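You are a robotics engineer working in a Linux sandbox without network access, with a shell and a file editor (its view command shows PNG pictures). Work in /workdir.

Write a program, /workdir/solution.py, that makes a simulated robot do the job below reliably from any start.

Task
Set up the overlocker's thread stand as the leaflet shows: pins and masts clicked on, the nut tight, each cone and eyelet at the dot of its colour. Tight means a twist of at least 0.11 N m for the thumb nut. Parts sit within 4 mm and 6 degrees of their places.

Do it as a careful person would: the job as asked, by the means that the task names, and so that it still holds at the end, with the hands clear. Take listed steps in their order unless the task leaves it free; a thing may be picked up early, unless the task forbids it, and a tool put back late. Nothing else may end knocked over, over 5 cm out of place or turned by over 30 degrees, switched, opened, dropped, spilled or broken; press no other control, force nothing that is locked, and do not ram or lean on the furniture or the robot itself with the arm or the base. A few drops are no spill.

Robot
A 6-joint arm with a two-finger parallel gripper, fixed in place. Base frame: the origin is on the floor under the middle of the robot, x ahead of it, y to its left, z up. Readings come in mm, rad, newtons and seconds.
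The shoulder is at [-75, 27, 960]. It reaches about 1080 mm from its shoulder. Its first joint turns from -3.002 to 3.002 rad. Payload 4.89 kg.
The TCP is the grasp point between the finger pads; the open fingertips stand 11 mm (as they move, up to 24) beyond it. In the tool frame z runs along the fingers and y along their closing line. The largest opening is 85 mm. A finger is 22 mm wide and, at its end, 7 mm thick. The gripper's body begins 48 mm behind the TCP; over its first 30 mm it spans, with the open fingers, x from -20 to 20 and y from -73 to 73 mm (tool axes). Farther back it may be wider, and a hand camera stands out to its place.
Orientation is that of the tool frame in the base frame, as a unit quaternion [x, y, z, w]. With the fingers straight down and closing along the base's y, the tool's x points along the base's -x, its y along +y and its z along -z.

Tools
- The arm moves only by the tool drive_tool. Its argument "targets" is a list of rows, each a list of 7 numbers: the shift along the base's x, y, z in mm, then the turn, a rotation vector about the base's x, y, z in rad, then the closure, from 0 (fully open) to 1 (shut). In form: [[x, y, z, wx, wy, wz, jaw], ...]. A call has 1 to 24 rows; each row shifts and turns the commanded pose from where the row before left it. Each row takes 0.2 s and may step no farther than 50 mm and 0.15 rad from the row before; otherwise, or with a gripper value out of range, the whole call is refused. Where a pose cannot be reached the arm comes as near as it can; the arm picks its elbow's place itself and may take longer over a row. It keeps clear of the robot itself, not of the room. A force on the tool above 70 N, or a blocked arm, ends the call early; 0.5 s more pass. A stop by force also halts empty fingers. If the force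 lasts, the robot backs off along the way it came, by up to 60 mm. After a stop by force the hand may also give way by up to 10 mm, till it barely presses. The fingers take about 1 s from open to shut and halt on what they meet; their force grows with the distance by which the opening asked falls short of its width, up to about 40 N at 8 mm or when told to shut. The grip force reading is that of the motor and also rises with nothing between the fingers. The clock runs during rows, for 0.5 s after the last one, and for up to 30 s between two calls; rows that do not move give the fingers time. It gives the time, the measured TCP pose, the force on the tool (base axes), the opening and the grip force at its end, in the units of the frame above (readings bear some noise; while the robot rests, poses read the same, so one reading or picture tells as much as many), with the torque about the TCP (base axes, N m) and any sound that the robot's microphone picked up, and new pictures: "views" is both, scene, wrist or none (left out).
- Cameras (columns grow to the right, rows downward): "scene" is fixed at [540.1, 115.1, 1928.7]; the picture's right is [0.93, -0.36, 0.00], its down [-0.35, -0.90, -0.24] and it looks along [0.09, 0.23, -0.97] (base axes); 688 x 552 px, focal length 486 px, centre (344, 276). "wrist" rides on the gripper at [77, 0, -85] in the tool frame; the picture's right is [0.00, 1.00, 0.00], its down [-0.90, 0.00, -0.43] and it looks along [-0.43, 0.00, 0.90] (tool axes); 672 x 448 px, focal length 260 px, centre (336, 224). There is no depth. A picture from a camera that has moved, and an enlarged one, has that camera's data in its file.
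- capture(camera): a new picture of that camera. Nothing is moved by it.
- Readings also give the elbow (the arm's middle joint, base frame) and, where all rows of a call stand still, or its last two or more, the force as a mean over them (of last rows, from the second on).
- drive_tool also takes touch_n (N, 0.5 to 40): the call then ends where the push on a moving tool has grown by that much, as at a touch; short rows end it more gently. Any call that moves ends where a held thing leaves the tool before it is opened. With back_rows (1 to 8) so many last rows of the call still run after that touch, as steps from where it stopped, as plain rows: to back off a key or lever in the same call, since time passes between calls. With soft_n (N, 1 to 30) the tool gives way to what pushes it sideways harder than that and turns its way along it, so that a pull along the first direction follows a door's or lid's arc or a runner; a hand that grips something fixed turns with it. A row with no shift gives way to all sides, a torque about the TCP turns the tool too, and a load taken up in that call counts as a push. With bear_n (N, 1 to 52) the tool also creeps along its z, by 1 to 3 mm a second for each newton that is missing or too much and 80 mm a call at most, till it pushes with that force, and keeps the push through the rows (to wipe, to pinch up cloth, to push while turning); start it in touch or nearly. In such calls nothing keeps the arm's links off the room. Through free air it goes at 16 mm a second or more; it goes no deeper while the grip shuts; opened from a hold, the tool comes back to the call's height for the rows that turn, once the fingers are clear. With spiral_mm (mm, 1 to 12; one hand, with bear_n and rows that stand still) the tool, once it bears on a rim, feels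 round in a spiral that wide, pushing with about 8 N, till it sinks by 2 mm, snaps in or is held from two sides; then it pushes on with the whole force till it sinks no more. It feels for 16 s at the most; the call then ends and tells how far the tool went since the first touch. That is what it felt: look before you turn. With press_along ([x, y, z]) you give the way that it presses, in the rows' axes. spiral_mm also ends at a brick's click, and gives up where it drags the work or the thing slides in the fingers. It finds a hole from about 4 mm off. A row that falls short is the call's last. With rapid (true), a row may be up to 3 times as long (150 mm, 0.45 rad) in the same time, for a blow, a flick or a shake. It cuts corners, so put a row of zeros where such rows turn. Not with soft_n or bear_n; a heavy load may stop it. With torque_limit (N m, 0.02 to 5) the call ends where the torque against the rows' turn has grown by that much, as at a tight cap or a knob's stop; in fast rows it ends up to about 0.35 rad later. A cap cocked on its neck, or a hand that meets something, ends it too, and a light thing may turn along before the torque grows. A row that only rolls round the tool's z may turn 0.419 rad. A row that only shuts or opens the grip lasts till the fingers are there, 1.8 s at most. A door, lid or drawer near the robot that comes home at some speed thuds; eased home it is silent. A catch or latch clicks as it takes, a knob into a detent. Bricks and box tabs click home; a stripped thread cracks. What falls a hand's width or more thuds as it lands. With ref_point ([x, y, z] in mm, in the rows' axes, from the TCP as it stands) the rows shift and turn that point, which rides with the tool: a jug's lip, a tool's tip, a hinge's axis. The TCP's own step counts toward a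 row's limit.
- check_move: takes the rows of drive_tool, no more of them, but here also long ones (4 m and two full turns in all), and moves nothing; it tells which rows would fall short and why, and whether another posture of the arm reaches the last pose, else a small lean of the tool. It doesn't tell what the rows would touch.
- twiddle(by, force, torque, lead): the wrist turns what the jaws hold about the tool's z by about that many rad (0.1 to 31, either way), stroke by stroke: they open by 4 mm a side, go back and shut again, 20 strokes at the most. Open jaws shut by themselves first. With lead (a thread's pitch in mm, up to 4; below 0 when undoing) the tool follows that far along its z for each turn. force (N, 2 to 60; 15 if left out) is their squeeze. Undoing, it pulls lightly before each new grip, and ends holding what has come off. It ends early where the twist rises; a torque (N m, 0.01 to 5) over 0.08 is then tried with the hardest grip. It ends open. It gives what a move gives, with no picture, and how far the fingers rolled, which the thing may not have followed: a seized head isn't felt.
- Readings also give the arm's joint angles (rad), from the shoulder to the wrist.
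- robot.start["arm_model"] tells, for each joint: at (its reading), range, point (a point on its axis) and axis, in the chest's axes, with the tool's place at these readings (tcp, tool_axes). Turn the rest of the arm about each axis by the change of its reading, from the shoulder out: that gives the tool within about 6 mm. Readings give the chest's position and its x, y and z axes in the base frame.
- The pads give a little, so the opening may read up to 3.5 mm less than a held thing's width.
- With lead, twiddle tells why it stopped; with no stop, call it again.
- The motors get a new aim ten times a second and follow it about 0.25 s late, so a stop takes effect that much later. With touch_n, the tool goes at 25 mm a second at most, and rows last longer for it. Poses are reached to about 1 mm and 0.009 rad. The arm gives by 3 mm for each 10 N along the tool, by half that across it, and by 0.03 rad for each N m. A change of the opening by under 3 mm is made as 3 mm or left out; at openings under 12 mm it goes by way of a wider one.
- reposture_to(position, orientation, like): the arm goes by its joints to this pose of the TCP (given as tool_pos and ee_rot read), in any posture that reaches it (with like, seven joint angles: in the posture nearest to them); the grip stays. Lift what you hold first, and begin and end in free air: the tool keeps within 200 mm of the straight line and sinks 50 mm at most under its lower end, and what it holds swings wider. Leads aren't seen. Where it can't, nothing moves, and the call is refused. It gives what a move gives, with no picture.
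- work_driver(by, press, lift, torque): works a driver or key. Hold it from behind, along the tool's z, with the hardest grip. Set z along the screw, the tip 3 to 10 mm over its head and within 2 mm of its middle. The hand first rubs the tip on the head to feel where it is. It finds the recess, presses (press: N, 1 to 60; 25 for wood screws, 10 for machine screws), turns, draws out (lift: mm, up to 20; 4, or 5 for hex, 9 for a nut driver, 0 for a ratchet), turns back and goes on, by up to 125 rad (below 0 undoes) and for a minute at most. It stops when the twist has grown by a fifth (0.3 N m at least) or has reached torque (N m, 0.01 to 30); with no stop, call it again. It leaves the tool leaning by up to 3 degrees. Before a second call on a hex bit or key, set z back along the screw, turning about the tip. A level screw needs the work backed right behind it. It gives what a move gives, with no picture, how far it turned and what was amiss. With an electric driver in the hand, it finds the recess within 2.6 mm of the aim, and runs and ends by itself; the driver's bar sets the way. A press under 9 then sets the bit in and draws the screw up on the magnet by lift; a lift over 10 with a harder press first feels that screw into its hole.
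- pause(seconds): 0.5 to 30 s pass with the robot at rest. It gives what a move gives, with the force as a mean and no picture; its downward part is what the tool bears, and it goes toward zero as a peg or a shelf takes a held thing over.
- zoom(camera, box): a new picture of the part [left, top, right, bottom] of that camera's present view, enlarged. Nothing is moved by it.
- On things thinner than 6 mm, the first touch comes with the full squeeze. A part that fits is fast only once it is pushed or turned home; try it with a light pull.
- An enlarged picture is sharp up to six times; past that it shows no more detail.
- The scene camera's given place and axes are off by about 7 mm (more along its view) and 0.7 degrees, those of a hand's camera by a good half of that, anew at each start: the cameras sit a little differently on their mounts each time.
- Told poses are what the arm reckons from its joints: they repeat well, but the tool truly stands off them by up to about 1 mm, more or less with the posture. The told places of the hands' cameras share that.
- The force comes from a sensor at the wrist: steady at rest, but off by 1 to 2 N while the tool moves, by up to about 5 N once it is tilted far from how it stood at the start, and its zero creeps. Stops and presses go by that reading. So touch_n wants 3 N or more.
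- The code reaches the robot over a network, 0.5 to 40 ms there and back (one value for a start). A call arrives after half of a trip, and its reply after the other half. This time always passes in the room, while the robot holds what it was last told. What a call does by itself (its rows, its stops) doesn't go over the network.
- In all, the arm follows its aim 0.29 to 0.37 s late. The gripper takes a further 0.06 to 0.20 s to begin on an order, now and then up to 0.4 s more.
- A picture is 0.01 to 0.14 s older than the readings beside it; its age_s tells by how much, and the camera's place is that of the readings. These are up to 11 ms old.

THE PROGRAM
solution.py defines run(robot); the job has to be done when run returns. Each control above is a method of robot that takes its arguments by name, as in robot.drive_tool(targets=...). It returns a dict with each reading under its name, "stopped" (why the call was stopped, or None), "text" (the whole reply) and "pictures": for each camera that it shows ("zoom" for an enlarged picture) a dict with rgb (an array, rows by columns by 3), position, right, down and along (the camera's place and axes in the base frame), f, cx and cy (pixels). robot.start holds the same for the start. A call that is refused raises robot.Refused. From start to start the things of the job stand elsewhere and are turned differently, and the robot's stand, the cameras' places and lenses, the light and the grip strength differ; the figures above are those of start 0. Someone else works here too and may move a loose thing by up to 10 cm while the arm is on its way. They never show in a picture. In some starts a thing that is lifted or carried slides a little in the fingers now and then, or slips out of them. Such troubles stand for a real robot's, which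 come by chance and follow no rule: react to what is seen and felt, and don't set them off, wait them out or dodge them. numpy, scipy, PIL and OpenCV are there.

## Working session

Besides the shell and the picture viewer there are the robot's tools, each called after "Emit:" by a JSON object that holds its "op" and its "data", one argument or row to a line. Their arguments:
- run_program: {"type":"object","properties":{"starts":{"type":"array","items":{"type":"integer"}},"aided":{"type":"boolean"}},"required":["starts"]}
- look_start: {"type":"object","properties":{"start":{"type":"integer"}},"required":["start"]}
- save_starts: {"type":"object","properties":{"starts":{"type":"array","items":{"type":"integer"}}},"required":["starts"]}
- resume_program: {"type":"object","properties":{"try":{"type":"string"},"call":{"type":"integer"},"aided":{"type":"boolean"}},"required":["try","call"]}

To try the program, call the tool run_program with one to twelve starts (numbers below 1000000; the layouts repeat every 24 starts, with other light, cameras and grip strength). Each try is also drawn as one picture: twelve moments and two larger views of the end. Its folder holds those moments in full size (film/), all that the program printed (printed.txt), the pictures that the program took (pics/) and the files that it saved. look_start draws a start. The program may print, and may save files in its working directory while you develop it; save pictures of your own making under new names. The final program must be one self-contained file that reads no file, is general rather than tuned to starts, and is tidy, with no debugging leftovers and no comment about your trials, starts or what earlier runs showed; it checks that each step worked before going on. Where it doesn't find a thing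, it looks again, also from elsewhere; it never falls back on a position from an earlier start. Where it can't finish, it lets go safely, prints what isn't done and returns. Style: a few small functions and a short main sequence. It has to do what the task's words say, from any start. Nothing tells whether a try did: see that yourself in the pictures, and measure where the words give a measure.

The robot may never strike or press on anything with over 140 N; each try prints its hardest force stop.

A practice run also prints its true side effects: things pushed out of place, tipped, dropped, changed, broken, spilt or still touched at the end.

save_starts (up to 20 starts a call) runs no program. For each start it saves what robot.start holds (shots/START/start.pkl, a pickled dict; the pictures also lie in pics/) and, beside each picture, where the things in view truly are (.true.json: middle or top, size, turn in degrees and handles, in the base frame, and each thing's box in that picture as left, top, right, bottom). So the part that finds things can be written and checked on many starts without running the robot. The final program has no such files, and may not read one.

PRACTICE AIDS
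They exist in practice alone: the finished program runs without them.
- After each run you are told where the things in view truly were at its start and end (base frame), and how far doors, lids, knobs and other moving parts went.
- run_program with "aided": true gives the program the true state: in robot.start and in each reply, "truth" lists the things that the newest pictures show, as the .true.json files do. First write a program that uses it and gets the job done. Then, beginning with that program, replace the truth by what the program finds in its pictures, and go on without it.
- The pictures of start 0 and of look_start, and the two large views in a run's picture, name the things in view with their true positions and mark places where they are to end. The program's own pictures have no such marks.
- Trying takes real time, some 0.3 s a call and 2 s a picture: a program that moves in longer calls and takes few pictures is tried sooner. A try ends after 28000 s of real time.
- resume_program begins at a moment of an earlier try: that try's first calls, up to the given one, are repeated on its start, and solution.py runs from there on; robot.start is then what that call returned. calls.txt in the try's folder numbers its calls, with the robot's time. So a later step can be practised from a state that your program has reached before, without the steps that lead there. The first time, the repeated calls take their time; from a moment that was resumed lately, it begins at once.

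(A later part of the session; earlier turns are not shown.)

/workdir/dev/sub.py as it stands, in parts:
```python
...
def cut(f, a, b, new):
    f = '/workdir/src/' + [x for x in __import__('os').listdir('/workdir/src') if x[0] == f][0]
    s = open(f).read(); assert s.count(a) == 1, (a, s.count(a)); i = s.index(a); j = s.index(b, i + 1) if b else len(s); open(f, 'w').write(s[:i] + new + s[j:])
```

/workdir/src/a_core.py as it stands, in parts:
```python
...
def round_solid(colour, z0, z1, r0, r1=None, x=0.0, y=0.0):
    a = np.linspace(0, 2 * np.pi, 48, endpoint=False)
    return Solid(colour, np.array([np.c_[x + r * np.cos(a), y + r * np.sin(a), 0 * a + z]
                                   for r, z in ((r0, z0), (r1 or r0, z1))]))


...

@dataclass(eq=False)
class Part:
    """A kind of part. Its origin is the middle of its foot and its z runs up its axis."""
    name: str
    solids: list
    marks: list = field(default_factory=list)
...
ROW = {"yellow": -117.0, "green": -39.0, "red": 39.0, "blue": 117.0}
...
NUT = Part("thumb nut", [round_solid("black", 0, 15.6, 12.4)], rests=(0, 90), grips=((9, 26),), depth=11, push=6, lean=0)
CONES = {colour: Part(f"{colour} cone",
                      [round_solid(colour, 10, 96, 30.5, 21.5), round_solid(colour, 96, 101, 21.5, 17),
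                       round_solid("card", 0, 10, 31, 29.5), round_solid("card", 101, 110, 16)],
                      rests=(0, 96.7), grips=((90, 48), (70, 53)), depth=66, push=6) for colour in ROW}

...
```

```bash
cd /workdir && cat src/e_arm.py
```

```text
# ---------------------------------------------------------------- the arm

STILL = [np.zeros(6)]
GIVE = 0.38   # mm that the arm yields for each N


def rolls(angle, rate):
    """Rows that turn an upright tool clockwise, by no more than rate each."""
    count = int(abs(angle) / rate) + 1
    return [np.r_[0, 0, 0, -angle / count * UP]] * count


class Arm:
    """The robot's controls, in terms of poses."""

    def __init__(self, robot):
        self.robot, self.reading = robot, robot.start
        self.opening = FULL_OPENING   # as asked for
        self.mount = np.eye(4)        # from the hand camera's told pose to its true one
        self.stopped, self.sounds = None, ""

    @property
    def pose(self):
        return frame(self.reading["tool_pos"], Rotation.from_quat(self.reading["ee_rot"]).as_matrix())

    @property
    def joints(self):
        return np.delete(self.reading["joint angles"], 2)

    @property
    def width(self):
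        return max(self.reading["gripper_width"], 0)

    def call(self, control, **arguments):
        self.reading = getattr(self.robot, control)(**arguments)
        self.sounds += str(self.reading.get("heard", ""))
        self.stopped = self.reading["stopped"] or ("out of reach" if "out of reach" in self.reading["text"] else None)
        return self.stopped

    def drive(self, rows, **options):
        """Runs rows of shifts and turns; returns why they were stopped, if they were."""
        targets = [[*map(float, row), 1 - self.opening / FULL_OPENING] for row in rows]
        for first in range(0, len(targets), 24):
            stopped = self.call("drive_tool", targets=targets[first:first + 24], **options)
            if stopped:
                return stopped
        return None

    def move(self, *poses, **options):
        """Goes through poses in straight lines; returns why it was stopped, if it was."""
        rows = []
        for step in (between(a, b) for a, b in pairwise([self.pose, *poses])):
            count = int(max(norm(step[:3]) / 49, norm(step[3:]) / 0.148)) + 1
            rows += [step / count] * count
        return self.drive(rows + STILL * ("touch_n" not in options), **options)

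    def follow(self, legs):
        """Goes along legs of joint angles, with a halt after each so as not to cut the corner."""
        poses = [self.pose]
        for leg in legs:
            path = skeleton(leg)[-1]
            for pose, after in pairwise(path):
                step = between(poses[-1], after)
                if norm(step[:3]) > 49 or norm(step[3:]) > 0.148:
                    poses.append(pose)
            poses += [path[-1]] * 2
        if self.move(*poses[1:]):
            raise Setback(f"the arm stopped short ({self.stopped})")
        if abs(self.joints - legs[-1][-1]).max() > 0.25:
            raise Setback("the arm did not get where it was sent")

    def settle(self, goal):
        """Moves to a pose and takes out what it can of the error that remains."""
        for _ in range(3):
            if self.move(goal):
                raise Setback(f"the arm stopped short ({self.stopped})")
            if norm(between(self.pose, goal) * [1, 1, 0.3, 70, 70, 70]) < 0.7:
                return

    def press(self, force, **options):
        """Pushes straight down with a force, then eases off again."""
        before = self.reading
        self.drive(STILL * 6, bear_n=force, press_along=[0, 0, -1], **options)
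        print(f"      bear {self.reading['tool_pos']} {self.reading['ft_force']} {self.reading['ft_torque']} {self.stopped}")  #DEV
        self.ease(before)

    def ease(self, before):
        """Takes off the push that has built up since an earlier reading."""
        push = max(self.reading["ft_force"][2] - before["ft_force"][2], 0)
        self.drive([np.r_[GIVE * push * UP, 0, 0, 0]] + STILL)

    def grip(self, opening):
        self.opening = float(np.clip(opening, 0, FULL_OPENING))
        self.drive(STILL * 3)

    def hand_view(self):
        """A picture from the hand, and the tool's pose as it was taken."""
        view = View.of(self.robot.capture(camera="wrist")["pictures"]["wrist"])
        tool = view.pose @ inv(CAMERA)
        view.pose = view.pose @ self.mount
        return view.without(apply(tool, box_corners(hand_boxes(self.width)))), tool

    def scene_view(self, fix, sharp):
        """A picture from the fixed camera; a sharp one is pieced together from four enlargements."""
        view = View.of(self.robot.capture(camera="scene")["pictures"]["scene"])
        if sharp:
            height, width = view.hidden.shape
            rgb = np.float32(cv2.resize(view.rgb, None, fx=2, fy=2))
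            for x, y in product((0, width // 2), (0, height // 2)):
                tile = self.robot.zoom(camera="scene", box=[x, y, x + width // 2, y + height // 2])
                tile = cv2.resize(tile["pictures"]["zoom"]["rgb"], (width, height))
                window = rgb[2 * y:2 * y + height, 2 * x:2 * x + width]
                window[:] = tile * (blurred(window, 8) + 4) / (blurred(tile, 8) + 4)
            view = View(rgb, np.zeros(rgb.shape[:2], np.uint8), view.pose, 2 * view.f, 2 * view.centre + 0.5)
        view.pose = fix @ view.pose
        *limbs, tool = skeleton(self.joints)
        ends = [SHOULDER, *limbs, tool[:3, 3]]
        cube = box_corners(np.array([[[-55] * 3, [55] * 3]]))[0]
        return view.without([np.r_[a + cube, b + cube] for a, b in pairwise(ends)])
```

```bash
cd /workdir && cat src/f_job.py
```

```text
# ---------------------------------------------------------------- the job
THREAD, PITCH = 6.0, 1.0          # the length and pitch of the thread that the nut runs down
NUT_PRESS, NUT_TWIST = 16.0, 0.19  # N and N m; tight is 0.11 N m and over
STROKE = 2.75                      # the wrist's roll to either side


def dots_in(view, base):
    """The middles of the base's dots that a view shows whole: in the base's frame, and in pixels."""
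    pose = locate(view, BASE, base, base, [12, 12, 10, 0, 0, 0.03])[0]
    found = []
    for mark in BASE.marks:
        _, normals, _, weights = matches = edge_matches(view, Part("dot", [], [mark]), pose, 3)
        if len(normals) > 15 and norm(normals.mean(0)) < 0.25:
            shift = np.linalg.lstsq(np.c_[normals * weights[:, None], weights], misfit(view, pose, matches))[0][:2]
            middle = mark.corners.mean(0)
            found.append(np.r_[middle, view.project(apply(pose, middle))[0] - shift])
    return np.reshape(found, (-1, 5))


def fit_camera(views, base):
    """The hand camera's error on its mount and the base's pose, from views of the base's dots."""
    def unpack(values):
        return twist(values[:6]), frame(values[6:9]) @ base @ turn(UP, values[9])

    def errors(values):
        mount, pose = unpack(values)
        return np.concatenate([replace(view, pose=view.pose @ mount).project(apply(pose, seen[:, :3])) - seen[:, 3:]
                               for view, seen in zip(views, dots)])

    def residuals(values):
        return np.r_[errors(values).ravel(), values[:6] / [30, 30, 30, 0.06, 0.06, 0.06]]

    dots = [dots_in(view, base) for view in views]
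    values = least_squares(residuals, np.zeros(10), x_scale="jac").x
    values = least_squares(residuals, values, loss="cauchy", f_scale=0.3, x_scale="jac").x
    print("   camera", values[:3], values[3:6] / DEG, "base", unpack(values)[1][:3, 3], np.sort(norm(errors(values)))[::-3])  #DEV
    if (norm(errors(values)) < 0.6).sum() < 15:
        raise Setback("the views of the base do not agree")
    return unpack(values)


class Job:
    """The steps of the work, each with the check that it worked."""

    def __init__(self, robot):
        self.arm = Arm(robot)
        self.room = Room(View.of(robot.start["pictures"]["scene"]))
        self.held = None        # the thing in the hand
        self.hold = None        # its pose in the tool frame
        self.held_width = 0.0

    # ------------------------------------------------------------ getting about

    def travel_to_joints(self, joints):
        load = self.held and (self.held.part, self.hold)
        opening = self.arm.width if self.held else self.arm.opening
        self.arm.follow(Obstacles(self.room, self.held).route(self.arm.joints, joints, opening, load))

    def travel(self, tool):
        joints = joints_for(tool)
        if np.isinf(posture_cost(joints)):
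            raise Setback("a place is out of reach")
        self.travel_to_joints(joints)

    def park(self, side=1):
        """Folds the arm away, to one side of the table."""
        x, y, _ = self.room.centre - SHOULDER
        swivel = np.clip(np.arctan2(y, x) + 1.2 * side - 0.3, JOINT_LOW[0], JOINT_HIGH[0])
        self.travel_to_joints(np.array([swivel, -0.08, 2.03, 1.95, np.pi / 2, 0]))

    def look_at(self, target):
        """Takes the hand's camera to a view of a point and returns that view."""
        poses = viewpoints(target, (0, 20, -20, 40, -40), (210, 260, 330))
        joints, obstacles = joints_for(poses), Obstacles(self.room)
        costs = posture_cost(joints) + abs(joints - self.arm.joints) @ [0, 0, 0, 3, 3, 3]
        costs += norm((poses @ CAMERA)[:, :3, 3] - target) / 6
        _, k = cheapest(costs, lambda k: 0 if obstacles.clearance(joints[k], FULL_OPENING) > ROOMY - 1 else np.inf)
        if k is None:
            raise Setback("a place cannot be looked at")
        self.travel_to_joints(joints[k])
        return self.arm.hand_view()[0]

    # ------------------------------------------------------------ finding things

    def get_bearings(self):
        """Finds the base, and on it sets both cameras right and measures the table's height."""
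        room = self.room
        self.park()
        room.base.pose, room.scene_fix = None, np.eye(4)
        ground = room.ground(self.arm.scene_view(room.scene_fix, sharp=False))
        room.find_base(ground)
        room.map_table(ground)
        rough = room.base.pose
        views = [self.calibration_view(joints) for joints in self.calibration_postures()]
        score, pose = max(room.ground(views[0]).search(BASE, lambda point: room.level), key=lambda t: t[0],
                          default=(0, rough))
        self.arm.mount, room.base.pose = fit_camera(views, pose)
        room.scene_fix, room.level = room.base.pose @ inv(rough), room.base.pose[2, 3]
        self.park()
        ground = room.ground(self.arm.scene_view(room.scene_fix, sharp=True))
        if ground.match(BASE, room.base.pose, 4)[0] < RECOGNISED:
            raise Setback("the base has moved")
        room.recognise(ground)
        room.map_table(ground)

    def calibration_postures(self):
        """Postures, well above all loose things, that show the base's dots from as many sides as can be."""
        room = self.room
        poses = viewpoints(apply(room.base.pose, np.array([0, DOT_Y / 2, PLATE]))[0], (0, 22, -22), (280, 330))
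        joints, obstacles = joints_for(poses), Obstacles(room)
        fit = [k for k in np.flatnonzero(posture_cost(joints) < 25)
               if poses[k, 2, 3] > room.level + 185 and obstacles.clearance(joints[k], FULL_OPENING) > ROOMY - 1]
        if len(fit) < 6:
            raise Setback("the base cannot be looked at")
        chosen = [min(fit, key=lambda k: posture_cost(joints[k]))]
        while len(chosen) < 6:
            chosen.append(max(fit, key=lambda k: norm((joints[chosen] - joints[k]) * [0, 1, 1, 3, 3, 1]).min()))
        return joints[chosen[:1] + sorted(chosen[1:], key=lambda k: joints[k, 5])]

    def calibration_view(self, joints):
        obstacles = Obstacles(self.room)
        obstacles.level += 120
        self.arm.mount = np.eye(4)
        self.arm.follow(obstacles.route(self.arm.joints, joints, FULL_OPENING))
        return self.arm.hand_view()[0]

    def survey(self):
        """Looks over the whole table with the fixed camera."""
        self.park()
        self.room.recognise(self.room.ground(self.arm.scene_view(self.room.scene_fix, sharp=True)))

    def search_for(self, parts):
        """Looks, from the fixed camera and then from the hand, until a loose one of the parts is found."""
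        room = self.room
        self.survey()
        lookouts = [spot for spot in room.spots if norm((spot - SHOULDER)[:2]) < 980]
        while lookouts and not any(thing.part in parts and not thing.seat for thing in room.known):
            spot = min(lookouts, key=lambda spot: norm(spot - room.base.middle))
            lookouts = [other for other in lookouts if norm(other - spot) > 220]
            with suppress(Setback):
                room.recognise(room.ground(self.look_at(spot)))

    def measure(self, view, thing, spread):
        """Fits a thing's outline to a view, without what stands in front of it; returns pose and score."""
        depth = view.local(thing.middle)[2] + 10
        others = [other for other in self.room.known if other not in (thing, self.room.base)
                  and (thing.part is BASE or view.local(other.middle)[2] < depth)]
        view = view.without([shape for other in others for shape in other.shapes])
        return locate(view, thing.part, thing.pose, frame(thing.middle), spread)

    def examine(self, thing):
        """Measures a loose thing from near by, and its neighbours with it."""
        for _ in range(3):
            expected = thing.middle
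            view = self.look_at(expected)
            self.room.recognise(self.room.ground(view))
            if thing.pose is None:
                raise Setback(f"the {thing.part.name} is not where it was")
            if norm(thing.middle - expected) < 40:
                turns = thing.part.sides or not thing.upright
                thing.pose, score = self.measure(view, thing, [4, 4, 0, 0, 0, 0.1 * bool(turns)])
                print(f"   examine {thing.part.name} {score:.2f} {thing.middle} moved {thing.middle - expected} {TRUTH(thing)}")  #DEV
                if score > 0.4:
                    return
        raise Setback(f"the {thing.part.name} cannot be made out")

    def measure_base(self, view):
        pose, score = self.measure(view, self.room.base, [5, 5, 0, 0, 0, 0.03])
        print(f"   base {score:.2f} {between(self.room.base.pose, pose)[[0, 1, 5]] * [1, 1, 1 / DEG]}")  #DEV
        if score < 0.55:
            raise Setback("the base is not where it was")
        self.room.move_base(pose)

    def measure_hold(self):
        """Sees whether the thing in the hand has slid, and if so how it sits now; returns the view."""
        view, tool = self.arm.hand_view()
        thing = self.held
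        expected = tool @ self.hold
        pose, score = locate(view, thing.part, expected, tool, [8, 0, 12, 0, 0.3, 0])
        points, normals, _ = outline(view, thing.part, pose)
        shifts = dot(view.project(apply(pose, points)) - view.project(apply(expected, points)), normals)
        slide = np.sqrt(np.mean(shifts ** 2)) / view.scale(apply(pose, points).mean(0)) if len(points) else 0
        print(f"   hold {score:.2f} slide {slide:.2f} {between(self.hold, inv(tool) @ pose) * [1, 1, 1, 1 / DEG, 1 / DEG, 1 / DEG]}")  #DEV
        if score < 0.35:
            raise Setback(f"the {thing.part.name} does not sit in the hand as it should")
        if slide > 1.0:
            self.hold = inv(tool) @ pose
        thing.pose = tool @ self.hold
        return view

    # ------------------------------------------------------------ handling things

    def take(self, thing, move):
        """Grips a thing and lifts it off the table."""
        arm = self.arm
        arm.grip(move.width + move.askew + STRADDLE)
        self.travel(raised(move.pick, rise_over(move.pick, arm.opening, thing.points)))
        if arm.move(move.pick, touch_n=6) and arm.pose[2, 3] > move.pick[2, 3] + 2.5:
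            raise Setback(f"the fingers met something on the way to the {thing.part.name}")
        arm.grip(0)
        slip = between(move.pick, arm.pose)
        print(f"   grip {arm.width} slip {slip[:3]} {slip[3:] / DEG} force {arm.reading['ft_force']}")  #DEV
        if not -4.5 < arm.width - move.width < 4.5 + move.askew:
            raise Setback(f"the fingers did not get the {thing.part.name}")
        slip = np.r_[slip[:3] @ move.pick[:3, :3], slip[3:] @ move.pick[:3, :3]] * [1, 0, 1, 0, 1, 0]
        self.held, self.hold, self.held_width = thing, inv(move.grasp @ twist(slip)), arm.width
        if arm.move(raised(arm.pose, 30)) or not self.still_holds():
            raise Setback(f"the {thing.part.name} slipped")

    def still_holds(self):
        return self.held is not None and self.arm.width > self.held_width - 4

    def let_go(self):
        """Opens the fingers and lifts them clear of the thing."""
        arm, thing = self.arm, self.held
        thing.pose, self.held = arm.pose @ self.hold, None
        arm.grip(arm.width + RELEASE)
        arm.move(raised(arm.pose, rise_over(arm.pose, arm.opening, thing.points)), touch_n=8)
        arm.grip(FULL_OPENING) if Obstacles(self.room).clearance(arm.joints, FULL_OPENING) > 8 else None

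    def set_down(self, goal):
        """Puts the thing in the hand on the table."""
        arm, thing = self.arm, self.held
        self.travel(raised(goal, 25) @ inv(self.hold))
        tool = goal @ inv(self.hold)
        if not arm.move(raised(tool, -15), touch_n=3) or not self.still_holds():
            raise Setback(f"the {thing.part.name} did not come down on the table")
        print(f"   down {between(tool, arm.pose)[:3]}")  #DEV
        self.let_go()
        thing.pose = frame((thing.pose - goal)[:3, 3] * [1, 1, 0]) @ goal

    def put_on(self, seat, goal):
        """Brings the part in the hand home on its seat."""
        arm, room, part = self.arm, self.room, seat.part
        spin = inv(room.seat_pose(seat)) @ goal
        hover = raised(goal, part.depth + HOVER) @ inv(self.hold)
        self.travel(frame(room.base.pose[:3, :3] @ seat.entry) @ hover)
        arm.move(hover)
        for attempt in range(3):
            self.measure_base(self.measure_hold())
            home = room.seat_pose(seat) @ spin @ inv(self.hold)
            if np.isinf(posture_cost(joints_for(home))):
                break
            arm.move(raised(home, part.depth + HOVER))
            arm.settle(raised(home, part.depth + 4))
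            if self.push_home(part, raised(home, THREAD * (part is NUT)), feel=attempt > 0):
                if part is NUT and not self.tighten(home):
                    break
                thing = self.held
                self.let_go()
                thing.seat, thing.pose = seat, room.seat_pose(seat)
                return self.check_seated(thing)
            if not self.still_holds():
                break
            arm.move(raised(home, part.depth + HOVER))
        raise Setback(f"the {part.name} did not go home")

    def push_home(self, part, home, feel):
        """Lowers the part and pushes it, straight or feeling round for the hole; tells if it is home."""
        arm = self.arm
        arm.sounds = ""
        arm.move(raised(home, -4), touch_n=4)
        print(f"   touch {between(home, arm.pose)[:3]} {arm.reading['ft_force']} {arm.reading['ft_torque']}")  #DEV
        if part.clicks or arm.pose[2, 3] > home[2, 3] + 2:
            arm.press(part.push, **{"spiral_mm": 3} if feel else {})
            print(f"   pressed {between(home, arm.pose)[:3]} {arm.reading['ft_force']} {arm.sounds}")  #DEV
        return self.still_holds() and abs(arm.pose[2, 3] - home[2, 3]) < 3 and (not part.clicks or bool(arm.sounds))

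    def tighten(self, home):
        """Screws the nut down, stroke by stroke, until it is tight."""
        arm = self.arm
        arm.sounds, left = "", 2 * np.pi * THREAD / PITCH
        for _ in range(14):
            start = arm.joints[5]
            if self.stroke(left - 2 * np.pi * 2 / PITCH):
                if "pop" in arm.sounds:
                    arm.press(MAST.push)
                return left < np.pi * THREAD / PITCH
            left -= arm.joints[5] - start
            arm.grip(self.held_width + RELEASE)
            height = home[2, 3] + 4 + max(left, 0) * PITCH / (2 * np.pi)
            arm.move(frame([*home[:2, 3], height], arm.pose[:3, :3]))
            arm.drive(rolls(-STROKE - arm.joints[5], 0.4) + STILL)
            arm.settle(frame([*home[:2, 3], height], arm.pose[:3, :3]))
            arm.grip(0)
            if not self.still_holds():
                break
        return False

    def stroke(self, free):
        """Turns the nut, fast for the first free rad, pressing so that the masts stay clicked; tells if it is tight."""
        arm = self.arm
        slack, start, twist_felt = arm.reading, arm.joints[5], 0.0
        arm.drive(STILL * 3, bear_n=NUT_PRESS)
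        for _ in range(30):
            arm.drive(rolls(0.06, 0.03), bear_n=NUT_PRESS)
            twist_felt = arm.reading["ft_torque"][2] - slack["ft_torque"][2]
            ahead = STROKE - arm.joints[5]
            print(f"      roll {arm.joints[5]:.2f} z {arm.pose[2, 3]} twist {twist_felt:.2f} {arm.reading['ft_force']} {arm.width} {arm.sounds}")  #DEV
            if twist_felt > NUT_TWIST or ahead < 0.15:
                break
            if twist_felt < 0.06:
                rate = 0.35 if start + free > STROKE else 0.12
                arm.drive(rolls(ahead - 0.1, rate), bear_n=NUT_PRESS, torque_limit=0.07)
        arm.ease(slack)
        return twist_felt > NUT_TWIST

    def check_seated(self, thing):
        view = self.look_at(thing.middle)
        self.measure_base(view)
        pose, score = self.measure(view, thing, [5, 5, 0, 0, 0, 0])
        print(f"   seated {thing.part.name} {score:.2f} {between(thing.pose, pose)[:3]} {TRUTH(thing)}")  #DEV

    # ------------------------------------------------------------ the leaflet's steps

    def advance(self, seats):
        """Takes one part a move further: on to its seat or, if it lies badly for that, to a better place."""
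        room = self.room
        outward = (room.base.pose[:3, 3] - SHOULDER) @ room.base.pose[:3, 0]
        loose = [thing for thing in room.known if not thing.seat and any(thing.part is seat.part for seat in seats)]
        if not loose:
            return self.search_for([seat.part for seat in seats])

        def seat_for(thing):
            return max((seat for seat in seats if seat.part is thing.part), key=lambda seat: seat.place[0] * outward)

        def effort(thing):
            move = plan(room, thing, seat_for(thing))
            return 300 * thing.setbacks + (move.cost if move else 1000) - np.sign(outward) * seat_for(thing).place[0]

        thing = min(loose, key=effort) if len(loose) > 1 else loose[0]
        thing.setbacks += 1
        self.examine(thing)
        move = plan(room, thing, seat_for(thing))
        if not move:
            raise Setback(f"there is no way to take the {thing.part.name}")
        print(f"   plan {thing.part.name} cost {move.cost:.0f} w {move.width} askew {move.askew} up {move.goal[2, 2]:.0f} lean {np.degrees(np.arccos(-move.pick[2, 2])):.0f}->{np.degrees(np.arccos(-(move.goal @ move.grasp)[2, 2])):.0f} q {joints_for(move.pick)} -> {joints_for(move.goal @ move.grasp)}")  #DEV
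        self.take(thing, move)
        if move.seat:
            self.put_on(move.seat, move.goal)
        else:
            self.set_down(move.goal)
        thing.setbacks -= 1

    def recover(self):
        """Gets the hand empty and clear, and looks at the table afresh."""
        arm, room, thing = self.arm, self.room, self.held
        if self.still_holds():
            arm.move(raised(arm.pose, 40), touch_n=10)
            thing.pose = arm.pose @ self.hold
            for tilt in thing.part.rests:
                goals = free_spots(room, thing, tilt)
                _, goal = best_goal(Obstacles(room, thing), thing.part, inv(self.hold), arm.width, goals)
                if goal is not None and self.held:
                    self.set_down(goal)
        elif thing:
            thing.pose, self.held = None, None
        arm.grip(max(arm.width + RELEASE, arm.opening))
        arm.move(raised(arm.pose, 60), touch_n=10)
        self.survey()

    def complete(self, step):
        for _ in range(3 * len(step) + 6):
            seats = [seat for seat in step if not self.room.is_filled(seat)]
            if not seats:
                return True
            try:
                CHECKPOINT(self)  #DEV
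                self.advance(seats)
            except Setback as setback:
                print(f"Trying again: {setback}.")
                self.recover()
        return False


def run(robot):
    job = Job(robot)
    RESTORE(job) or job.get_bearings()
    for step in LEAFLET:
        if not job.complete(step):
            break
    job.park()
```

```bash
cd /workdir && cat build.py dev/hooks.py dev/sub.py dev/lib.py dev/tp.py dev/tv.py; ls runs shots
```

```text
"""build.py final | dev [stop N] [resume TRY CALL] [extra FILE]"""
import sys, glob, base64, zlib, re
a = sys.argv[1:]
s = ''.join(open(f).read() for f in sorted(glob.glob('/workdir/src/*.py')))
if a[0] == 'final':
    s = ''.join(l for l in s.splitlines(True) if '#DEV' not in l).replace('RESTORE(job) or ', '')
else:
    stop = a[a.index('stop') + 1] if 'stop' in a else None
    state, c0 = '', 0
    if 'resume' in a:
        t, c0 = a[a.index('resume') + 1:][:2]
        state = base64.b64encode(zlib.compress(open(f'/workdir/runs/{t}/state{c0}.pkl', 'rb').read())).decode()
    s += f'\nSTOP_AFTER = {stop}\nCALL0 = {c0}\nSTATE = "{state}"\n' + open('/workdir/dev/hooks.py').read()
    if 'extra' in a: s += open(a[a.index('extra') + 1]).read()
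open('/workdir/solution.py', 'w').write(s)
compile(s, 'solution.py', 'exec'); print(len(s.splitlines()), 'lines')


# ---- development hooks
import pickle, base64, time, traceback, zlib
np.set_printoptions(precision=2, suppress=True, linewidth=220)
_D = dict(calls=0, truth=[], t0=time.time(), n=0)
_PARTS = {p.name: p for p in [BASE, PIN, HOLDER, MAST, EXTENSION, BAR, NUT, *CONES.values()]}
_SEATS = [s for step in LEAFLET for s in step]
def TRUTH(thing):
    if not _D['truth']: return ''
    t = min(_D['truth'], key=lambda t: norm(np.array(t['centre']) - thing.middle))
    return f"| true {t['name']} {np.array(t['centre']) - thing.middle} yaw {t['yaw']} tilt {t.get('tilt')} z {t.get('foot_top_z')}"
def CHECKPOINT(job):
    r = job.room
    st = dict(room={k: v for k, v in vars(r).items() if k not in ('things', 'base')}, base=r.base.pose, mount=job.arm.mount, opening=job.arm.opening,
              things=[(t.part.name, t.pose, _SEATS.index(t.seat) if t.seat else None) for t in r.things], reading={k: v for k, v in job.arm.reading.items() if k != 'pictures'})
    pickle.dump(st, open(f"state{_D['calls']}.pkl", 'wb'))
    print(f"@call {_D['calls']} clock {job.arm.reading['clock']} real {time.time() - _D['t0']:.0f} cpu {time.process_time():.0f}")
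    if STOP_AFTER is not None:
        _D['n'] += 1
        if _D['n'] > STOP_AFTER: raise SystemExit
def RESTORE(job):
    if not STATE: return False
    st = pickle.loads(zlib.decompress(base64.b64decode(STATE))); r = job.room
    vars(r).update(st['room']); r.base.pose = st['base']; job.arm.mount = st['mount']; job.arm.opening = st['opening']; job.arm.reading = st['reading']
    for t, (n, p, s) in zip(r.things, st['things']): t.pose, t.seat = p, None if s is None else _SEATS[s]
    _D['calls'] = CALL0
    return True
class _Spy:
    def __init__(s, robot):
        s.robot, s.Refused, s.start = robot, robot.Refused, robot.start
        if STATE: s.start = dict(s.start, pictures=dict(scene=dict(rgb=np.full((40, 40, 3), 99, np.uint8), position=[0, 0, 2000], right=[1, 0, 0], down=[0, -1, 0], along=[0, 0, -1], f=1, cx=1, cy=1)))
    def __getattr__(s, name):
        def call(**kw):
            r = getattr(s.robot, name)(**kw); _D['calls'] += 1; _D['last'] = r.get('text')
            if r.get('pictures') and 'truth' in r: _D['truth'] = r['truth']
            if r.get('stopped') and 'touch_n' not in kw and 'bear_n' not in kw or r.get('heard') not in (None, 'snap'): print('   !', _D['calls'], name, r['stopped'], r.get('heard'))
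            return r
        return call
_run = run
def run(robot):
    try: _run(_Spy(robot))
    except SystemExit: pass
    except Exception: print(traceback.format_exc()[-700:], _D.get('last'))
    print(f"end calls {_D['calls']} real {time.time() - _D['t0']:.0f} cpu {time.process_time():.0f}")
_locate = locate
def locate(view, part, pose, pivot, spread, *a, **k):
    out = _locate(view, part, pose, pivot, spread, *a, **k)
    with open('fits.pkl', 'ab') as f:
        pickle.dump(dict(call=_D['calls'], cam=view.pose, hidden=zlib.compress(view.hidden.tobytes(), 1), part=part.name, pose=pose, pivot=pivot, spread=spread, out=out, truth=_D['truth']), f)
    return out
_restore = RESTORE
def RESTORE(job):
    ok = _restore(job)
    if ok: job.room.move_base(job.room.base.pose)
    return ok
def sub(f, a, b):
    f = '/workdir/src/' + [x for x in __import__('os').listdir('/workdir/src') if x[0] == f][0]
    s = open(f).read(); assert s.count(a) == 1, (f, a, s.count(a)); open(f, 'w').write(s.replace(a, b))
def cut(f, a, b, new):
    f = '/workdir/src/' + [x for x in __import__('os').listdir('/workdir/src') if x[0] == f][0]
    s = open(f).read(); assert s.count(a) == 1, (a, s.count(a)); i = s.index(a); j = s.index(b, i + 1) if b else len(s); open(f, 'w').write(s[:i] + new + s[j:])
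import pickle,time,sys,glob,os,json
exec(''.join(open(f).read() for f in sorted(glob.glob('/workdir/src/*.py'))))
np.set_printoptions(precision=2, suppress=True, linewidth=220)
TRUTH=lambda t:''
CHECKPOINT=lambda j:0
PARTS={p.name:p for p in [BASE,PIN,HOLDER,MAST,EXTENSION,BAR,NUT,*CONES.values()]}
SEATS=[s for st in LEAFLET for s in st]
def pic(f):
    j=json.load(open(f[:-4]+'.json')); j['rgb']=cv2.imread(f)[...,::-1].copy(); return j
def hand(f,mount=np.eye(4),width=85):
    v=View.of(pic(f)); tool=v.pose@inv(CAMERA); v.pose=v.pose@mount
    return v.without(apply(tool,box_corners(hand_boxes(width)))),tool
def state(f):
    st=pickle.load(open(f,'rb')); r=Room.__new__(Room); vars(r).update(st['room']); r.base=Thing(BASE,st['base'])
    r.things=[Thing(PARTS[n],p,None if s is None else SEATS[s]) for n,p,s in st['things']]
    return r,st
def draw(v,items,out,k=3,box=None):
    im=cv2.resize(np.uint8(np.clip(v.rgb,0,255))[...,::-1],None,fx=k,fy=k,interpolation=cv2.INTER_CUBIC)
    allp=[]
    for n,(part,pose) in enumerate(items):
        p=outline(v,part,pose)[0]
        px=(v.project(apply(pose,p))+.5)*k-.5; allp.append(px)
        for x,y in px: cv2.circle(im,(int(x*16),int(y*16)),12,[(255,0,255),(0,255,0),(0,0,255)][n%3],-1,cv2.LINE_AA,4)
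    if box is True:
        p=np.concatenate(allp); lo=np.maximum(p.min(0)-20*k,0).astype(int); hi=(p.max(0)+20*k).astype(int); im=im[lo[1]:hi[1],lo[0]:hi[0]]
    elif box: im=im[box[1]*k:box[3]*k,box[0]*k:box[2]*k]
    cv2.imwrite(out,im)
import zlib
def fits(run):
    out=[]
    ps=[(f,json.load(open(f[:-4]+'.json'))) for f in sorted(glob.glob(f"runs/{run}/pics/*wrist.png"),key=lambda f:int(os.path.basename(f).split("_")[0]))]
    with open(f'runs/{run}/fits.pkl','rb') as f:
        while True:
            try: d=pickle.load(f)
            except EOFError: break
            out.append(d)
    calls=sorted({d['call'] for d in out})
    res=[]; k=0; last=None
    for d in out:
        if d['call']!=last:
            k0=k
            while k<len(ps) and (norm(np.array(ps[k][1]['position'])-d['cam'][:3,3])>8 or norm(np.array(ps[k][1]['along'])-d['cam'][:3,2])>.02): k+=1
            if k==len(ps): k=k0; continue
            cur=k; k+=1; last=d['call']
        v=View.of(pic(ps[cur][0])); d['tool']=v.pose@inv(CAMERA); v.pose=d['cam']; v.hidden=np.frombuffer(zlib.decompress(d['hidden']),np.uint8).reshape(448,672).copy()
        d['view']=v; d['file']=ps[cur][0]; d['part']=PARTS[d['part']]; res.append(d)
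    return res
import pickle,time,sys,glob,os,io,contextlib
exec(''.join(open(f).read() for f in sorted(glob.glob('/workdir/src/*.py'))))
np.set_printoptions(precision=2, suppress=True, linewidth=220)
TRUTH=lambda t:''
PARTS={p.name:p for p in [BASE,PIN,HOLDER,MAST,EXTENSION,BAR,NUT,*CONES.values()]}
def room_of(s):
    f=f'dev/room{s}.pkl'
    if not os.path.exists(f):
        L=pickle.load(open(f'runs/007_start{s}/log.pkl','rb')); GT=pickle.load(open('dev/gt7.pkl','rb'))
        full=L[1][1]['pictures']['scene']; t=[r['pictures']['zoom'] for k,r in L if k=='tile']
        big=cv2.resize(full['rgb'],None,fx=2,fy=2); q=[big[y:y+552,x:x+688] for x in (0,688) for y in (0,552)]
        ims=[a['rgb']*(blurred(b,8)+4)/(blurred(a['rgb'],8)+4) for a,b in zip(t,q)]
        v=View.of(dict(t[0],rgb=np.hstack([np.vstack(ims[:2]),np.vstack(ims[2:])]))); v.pose=v.pose@twist(GT[s][0])
        r=Room(View.of(full)); t0=time.time(); g=r.ground(v); r.find_base(g); r.recognise(g); r.map_table(g); print('survey',time.time()-t0)
        pickle.dump((dict((k,x) for k,x in vars(r).items() if k not in('things','base')),r.base.pose,[t.pose for t in r.things]),open(f,'wb'))
    d,b,ps=pickle.load(open(f,'rb')); r=Room.__new__(Room); vars(r).update(d); r.base=Thing(BASE,b)
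    r.things=[Thing(seat.part,p) for seat,p in zip([x for st in LEAFLET for x in st],ps)]
    return r
class FakeArm:
    def __init__(s): s.joints=np.array([1.5,-.35,2.3,1.95,1.57,0]); s.opening=s.width=85.; s.n=0
    def follow(s,legs): s.joints=legs[-1][-1]
    def hand_view(s): return None,None
class Dry(Job):
    def __init__(s,room): s.room=room; s.arm=FakeArm(); s.held=None
    def examine(s,thing): s.arm.opening=85; s.look_at(thing.middle)
    def take(s,thing,m):
        s.arm.opening=m.width+m.askew+STRADDLE; s.travel(raised(m.pick,rise_over(m.pick,s.arm.opening,thing.points)))
        s.held,s.hold,s.arm.width=thing,inv(m.grasp),m.width; s.arm.joints=joints_for(raised(m.pick,30))
    def put(s,goal,h,e=(0,0,0)):
        t=s.held; s.travel(frame(e)@raised(goal,h)@inv(s.hold)); t.pose=goal; s.held=None; tool=goal@inv(s.hold)
        s.arm.opening=s.arm.width+RELEASE; s.arm.joints=joints_for(raised(tool,rise_over(tool,s.arm.opening,t.points))); return t
    def set_down(s,goal): s.put(goal,25)
    def put_on(s,seat,goal): t=s.put(goal,seat.part.depth+HOVER,s.room.base.pose[:3,:3]@seat.entry); t.seat=seat; s.look_at(t.middle)
    def recover(s): raise SystemExit
    def search_for(s,p): raise Setback('lost')
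CHECKPOINT=lambda j:0
if __name__=='__main__':
  for s in map(int,sys.argv[1:]):
    job=Dry(room_of(s)); t0=time.time(); print('== start',s,len(job.room.clutter),len(job.room.spots))
    for step in LEAFLET:
        try: job.complete(step)
        except SystemExit: print('FAILED'); break
    print('time',time.time()-t0)
import pickle,time,sys,glob
exec(open('src/a_core.py').read()+open('src/b_vision.py').read())
np.set_printoptions(precision=2, suppress=True, linewidth=200)
def load(s):
    L=pickle.load(open(f'runs/007_start{s}/log.pkl','rb'))
    full=L[1][1]['pictures']['scene']['rgb']
    t=[r['pictures']['zoom'] for k,r in L if k=='tile']
    big=cv2.resize(full,None,fx=2,fy=2)
    q=[big[y:y+552,x:x+688] for x in (0,688) for y in (0,552)]
    ims=[a['rgb']*(blurred(b,8)+4)/(blurred(a['rgb'],8)+4) for a,b in zip(t,q)]
    im=np.hstack([np.vstack(ims[:2]),np.vstack(ims[2:])])
    return L,View.of(dict(t[0],rgb=im))
def draw(im,view,part,pose,col=(255,0,255)):
    for s in part.solids+part.marks:
        cv2.polylines(im,[cv2.convexHull((view.project(apply(pose,s.corners))*16).astype(np.int32))],True,col,1,cv2.LINE_AA,4)
if __name__=='__main__':
  outs=[]; GT=pickle.load(open('dev/gt7.pkl','rb'))
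  for s in map(int,sys.argv[1:]):
    L,v=load(s); t0=time.time(); v.pose=v.pose@twist(GT[s][0])
    h,w=v.rgb.shape[:2]; wood=np.median(colour_features(v.rgb[h//4:-h//4,w//4:-w//4],2).reshape(-1,3),0)
    T=L[1][1]['truth']; C=np.array([t['centre'] for t in T])
    g=Ground(v,740,C.min(0)-250,C.max(0)+350,wood)
    print(s,wood,round(time.time()-t0,1))
    im=np.uint8(np.clip(v.rgb[...,::-1],0,255)).copy(); base=None
    for part,n in [(BASE,1)]+[(c,1) for c in CONES.values()]+[(BAR,1),(HOLDER,4),(MAST,1),(EXTENSION,1),(NUT,1),(PIN,4)]:
        t0=time.time(); f=sorted(g.search(part,lambda p:740),key=lambda t:-t[0]); acc=[]; rest=[]
        for sc,pose in f:
            th=Thing(part,pose)
            if any(norm(th.middle-o.middle)<25 for o in acc):
                if abs(pose[2,2]-acc[-1].pose[2,2])>.5 and n==1: rest.append(f'alt {sc:.2f}')
                continue
            if len(acc)<n:
                acc.append(th); k=np.argmin(norm(C-th.middle)); rest.append(f'{sc:.2f}[{np.degrees(np.arccos(pose[2,2])):.0f}|{norm(C[k]-th.middle):.0f}]'); draw(im,v,part,pose)
            else: rest.append(f'next {sc:.2f}'); break
        for th in acc: g.explain(th)
        print('  ',part.name[:9],' '.join(rest),f'{time.time()-t0:.1f}s',end=';')
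    print()
    outs.append(cv2.resize(im,(1000,800),interpolation=cv2.INTER_AREA))
  cv2.imwrite('pics/a.png',np.hstack(outs[:2]))
runs:
002_start0
003_start0
004_start0
005_start0
006_start0
007_start1
007_start11
007_start2
007_start3
007_start8
007_start9
008_start0
009_start0
010_start0
011_start0
011_start5
011_start7
012_start0
013_start0
014_start0
015_start0
016_start0
017_start0
018_start0
019_start0
020_start0
021_start0
022_start0
023_start0

shots:
0
1
10
11
2
3
4
5
6
7
8
9
```

```bash
cd /workdir && python3 dev/tv.py 1 2 3 8 9 11 2>&1 | cut -c1-330; python3 - <<'E'
import sys; sys.path.insert(0,'dev')
from sub import *
cut('a','CONES = {colour','\n\n\n@dataclass(eq=False)\nclass Seat','''CONES = {colour: Part(f"{colour} cone",
                      [round_solid(colour, 14, 97.5, 31.3, 21.5), round_solid(colour, 97.5, 99.5, 21.5, 17.5),
                       round_solid("card", 0, 14, 32, 30.8), round_solid("card", 99.5, 109.5, 17.25, 16.25)],
                      rests=(0, 96.7), grips=((90, 46), (70, 50)), depth=66, push=6) for colour in ROW}''')
E
python3 dev/tv.py 1 2 3 8 9 11 2>&1 | cut -c1-330; grep -n "grip " runs/023_start0/printed.txt | tail -8
```

```text
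/workdir/dev/tv.py:33: RuntimeWarning: invalid value encountered in arccos
  acc.append(th); k=np.argmin(norm(C-th.middle)); rest.append(f'{sc:.2f}[{np.degrees(np.arccos(pose[2,2])):.0f}|{norm(C[k]-th.middle):.0f}]'); draw(im,v,part,pose)
1 [5.18 0.24 0.05] 0.3
   base 0.80[0|1] 1.4s;   yellow co 0.81[0|3] next 0.62 0.1s;   green con 0.86[0|3] next 0.57 0.1s;   red cone 0.83[0|2] next 0.59 0.1s;   blue cone 0.88[0|2] next 0.62 0.1s;   guide bar 0.73[0|7] 1.5s;   cone hold 0.89[0|1] 0.88[0|2] 0.87[0|1] 0.87[0|2] next 0.59 1.6s;   long mast 0.81[96|4] next 0.57 2.6s;   mast exte 0.83[0|2
2 [5.17 0.39 0.03] 0.3
   base 0.75[0|2] 2.1s;   yellow co 0.70[0|4] next 0.58 0.2s;   green con 0.84[0|4] next 0.72 0.1s;   red cone 0.76[0|4] next 0.67 0.1s;   blue cone 0.86[0|5] next 0.66 0.1s;   guide bar 0.74[0|8] 1.5s;   cone hold 0.89[0|2] 0.89[0|1] 0.89[0|1] 0.87[0|1] next 0.55 1.6s;   long mast 0.76[96|1] next 0.53 2.8s;   mast exte 0.81[0|3
3 [5.04 0.33 0.05] 0.3
   base 0.82[0|1] 2.8s;   yellow co 0.81[0|1] next 0.57 0.2s;   green con 0.88[0|1] next 0.52 0.2s;   red cone 0.84[0|2] next 0.54 0.2s;   blue cone 0.90[0|2] next 0.58 0.1s;   guide bar 0.76[0|7] 1.7s;   cone hold 0.91[0|1] 0.90[0|0] 0.90[0|1] 0.90[0|1] next 0.60 1.8s;   long mast 0.77[96|3] next 0.56 2.4s;   mast exte 0.81[nan
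8 [5.12 0.27 0.04] 0.3
   base 0.81[0|0] 2.5s;   yellow co 0.80[0|1] next 0.57 0.1s;   green con 0.88[0|1] next 0.54 0.1s;   red cone 0.83[0|1] next 0.56 0.1s;   blue cone 0.89[0|1] next 0.58 0.1s;   guide bar 0.76[0|6] 0.8s;   cone hold 0.90[0|1] 0.88[0|1] 0.88[0|1] 0.87[0|1] next 0.56 1.6s;   long mast 0.78[96|2] next 0.57 3.9s;   mast exte 0.84[0|1
9 [5.19 0.26 0.05] 0.3
   base 0.78[0|1] 3.8s;   yellow co 0.82[0|3] next 0.61 0.1s;   green con 0.87[0|4] next 0.58 0.1s;   red cone 0.83[0|4] next 0.58 0.1s;   blue cone 0.89[0|5] next 0.63 0.1s;   guide bar 0.71[0|7] 1.6s;   cone hold 0.90[0|1] 0.90[0|1] 0.89[0|2] 0.89[0|1] next 0.57 1.9s;   long mast 0.77[96|1] next 0.56 3.8s;   mast exte 0.82[0|1
11 [4.87 0.29 0.05] 0.3
   base 0.79[0|0] 3.8s;   yellow co 0.81[0|2] next 0.62 0.1s;   green con 0.83[0|3] next 0.54 0.1s;   red cone 0.83[0|3] next 0.60 0.1s;   blue cone 0.83[0|2] next 0.58 0.1s;   guide bar 0.77[0|7] 1.6s;   cone hold 0.90[0|1] 0.88[0|1] 0.88[0|1] 0.87[0|2] next 0.60 2.0s;   long mast 0.78[96|3] next 0.56 4.4s;   mast exte 0.83[0|1
/workdir/dev/tv.py:33: RuntimeWarning: invalid value encountered in arccos
  acc.append(th); k=np.argmin(norm(C-th.middle)); rest.append(f'{sc:.2f}[{np.degrees(np.arccos(pose[2,2])):.0f}|{norm(C[k]-th.middle):.0f}]'); draw(im,v,part,pose)
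1 [5.18 0.24 0.05] 0.4
   base 0.80[0|1] 1.5s;   yellow co 0.83[0|3] next 0.62 0.2s;   green con 0.86[0|2] next 0.59 0.1s;   red cone 0.84[0|2] next 0.59 0.1s;   blue cone 0.89[0|3] next 0.64 0.2s;   guide bar 0.73[0|7] 1.7s;   cone hold 0.89[0|1] 0.88[0|2] 0.87[0|1] 0.87[0|2] next 0.59 1.7s;   long mast 0.81[96|4] next 0.57 3.0s;   mast exte 0.83[0|2
2 [5.17 0.39 0.03] 0.4
   base 0.75[0|2] 2.3s;   yellow co 0.72[0|3] next 0.58 0.2s;   green con 0.85[0|4] next 0.71 0.2s;   red cone 0.78[0|4] next 0.67 0.2s;   blue cone 0.88[0|5] next 0.66 0.2s;   guide bar 0.74[0|8] 1.6s;   cone hold 0.89[0|2] 0.89[0|1] 0.89[0|1] 0.87[0|1] next 0.55 1.6s;   long mast 0.76[96|1] next 0.53 3.2s;   mast exte 0.81[0|3
3 [5.04 0.33 0.05] 0.3
   base 0.82[0|1] 2.7s;   yellow co 0.83[0|2] next 0.56 0.1s;   green con 0.87[0|1] next 0.53 0.1s;   red cone 0.85[0|1] next 0.55 0.1s;   blue cone 0.89[0|1] next 0.59 0.1s;   guide bar 0.76[0|7] 1.6s;   cone hold 0.91[0|1] 0.90[0|0] 0.90[0|1] 0.90[0|1] next 0.60 1.7s;   long mast 0.77[96|3] next 0.56 2.4s;   mast exte 0.81[nan
8 [5.12 0.27 0.04] 0.3
   base 0.81[0|0] 2.6s;   yellow co 0.82[0|2] next 0.58 0.2s;   green con 0.87[0|1] next 0.56 0.1s;   red cone 0.84[0|1] next 0.56 0.1s;   blue cone 0.90[0|2] next 0.59 0.1s;   guide bar 0.76[0|6] 0.8s;   cone hold 0.90[0|1] 0.88[0|1] 0.88[0|1] 0.87[0|1] next 0.56 1.7s;   long mast 0.78[96|2] next 0.57 3.9s;   mast exte 0.84[0|1
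9 [5.19 0.26 0.05] 0.3
   base 0.78[0|1] 3.9s;   yellow co 0.84[0|4] next 0.61 0.1s;   green con 0.87[0|4] next 0.60 0.2s;   red cone 0.83[0|4] next 0.59 0.1s;   blue cone 0.89[0|4] next 0.64 0.1s;   guide bar 0.71[0|7] 1.7s;   cone hold 0.90[0|1] 0.90[0|1] 0.89[0|2] 0.89[0|1] next 0.57 2.0s;   long mast 0.77[96|1] next 0.56 3.7s;   mast exte 0.82[0|1
11 [4.87 0.29 0.05] 0.3
   base 0.79[0|0] 4.0s;   yellow co 0.83[0|4] next 0.62 0.2s;   green con 0.83[0|3] next 0.56 0.1s;   red cone 0.85[0|3] next 0.59 0.1s;   blue cone 0.84[0|2] next 0.59 0.2s;   guide bar 0.77[0|7] 1.7s;   cone hold 0.90[0|1] 0.88[0|1] 0.88[0|1] 0.87[0|2] next 0.60 2.1s;   long mast 0.78[96|3] next 0.56 4.4s;   mast exte 0.83[0|1
185:   grip 47.4 slip [-0.02  0.04  0.22] [-0.21  0.23 -0.1 ] force [-0.6, 0.5, 0.0]
200:   grip 47.4 slip [-0.34 -0.72  0.42] [-0.09 -0.37  0.09] force [-0.2, -0.2, 0.1]
215:   grip 48.5 slip [ 0.4  -0.1  -0.08] [-0.02  0.07 -0.35] force [-1.3, -0.1, -0.2]
230:   grip 47.4 slip [-0.18 -0.49  0.32] [ 0.24 -0.05 -0.29] force [-1.1, 0.0, 0.2]
245:   grip 47.4 slip [-0.28 -0.19  0.42] [-0.07 -0.24 -0.14] force [-0.3, 0.9, 0.2]
260:   grip 47.4 slip [ 0.04 -0.24  0.22] [ 0.07 -0.3   0.02] force [-1.5, 0.4, 0.4]
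275:   grip 47.7 slip [0.45 0.26 0.62] [ 0.05 -0.07  0.1 ] force [-1.1, 0.3, 0.3]
290:   grip 47.4 slip [-0.02  0.3  -0.18] [-0.05 -0.23 -0.26] force [-0.6, 0.7, 0.9]
```

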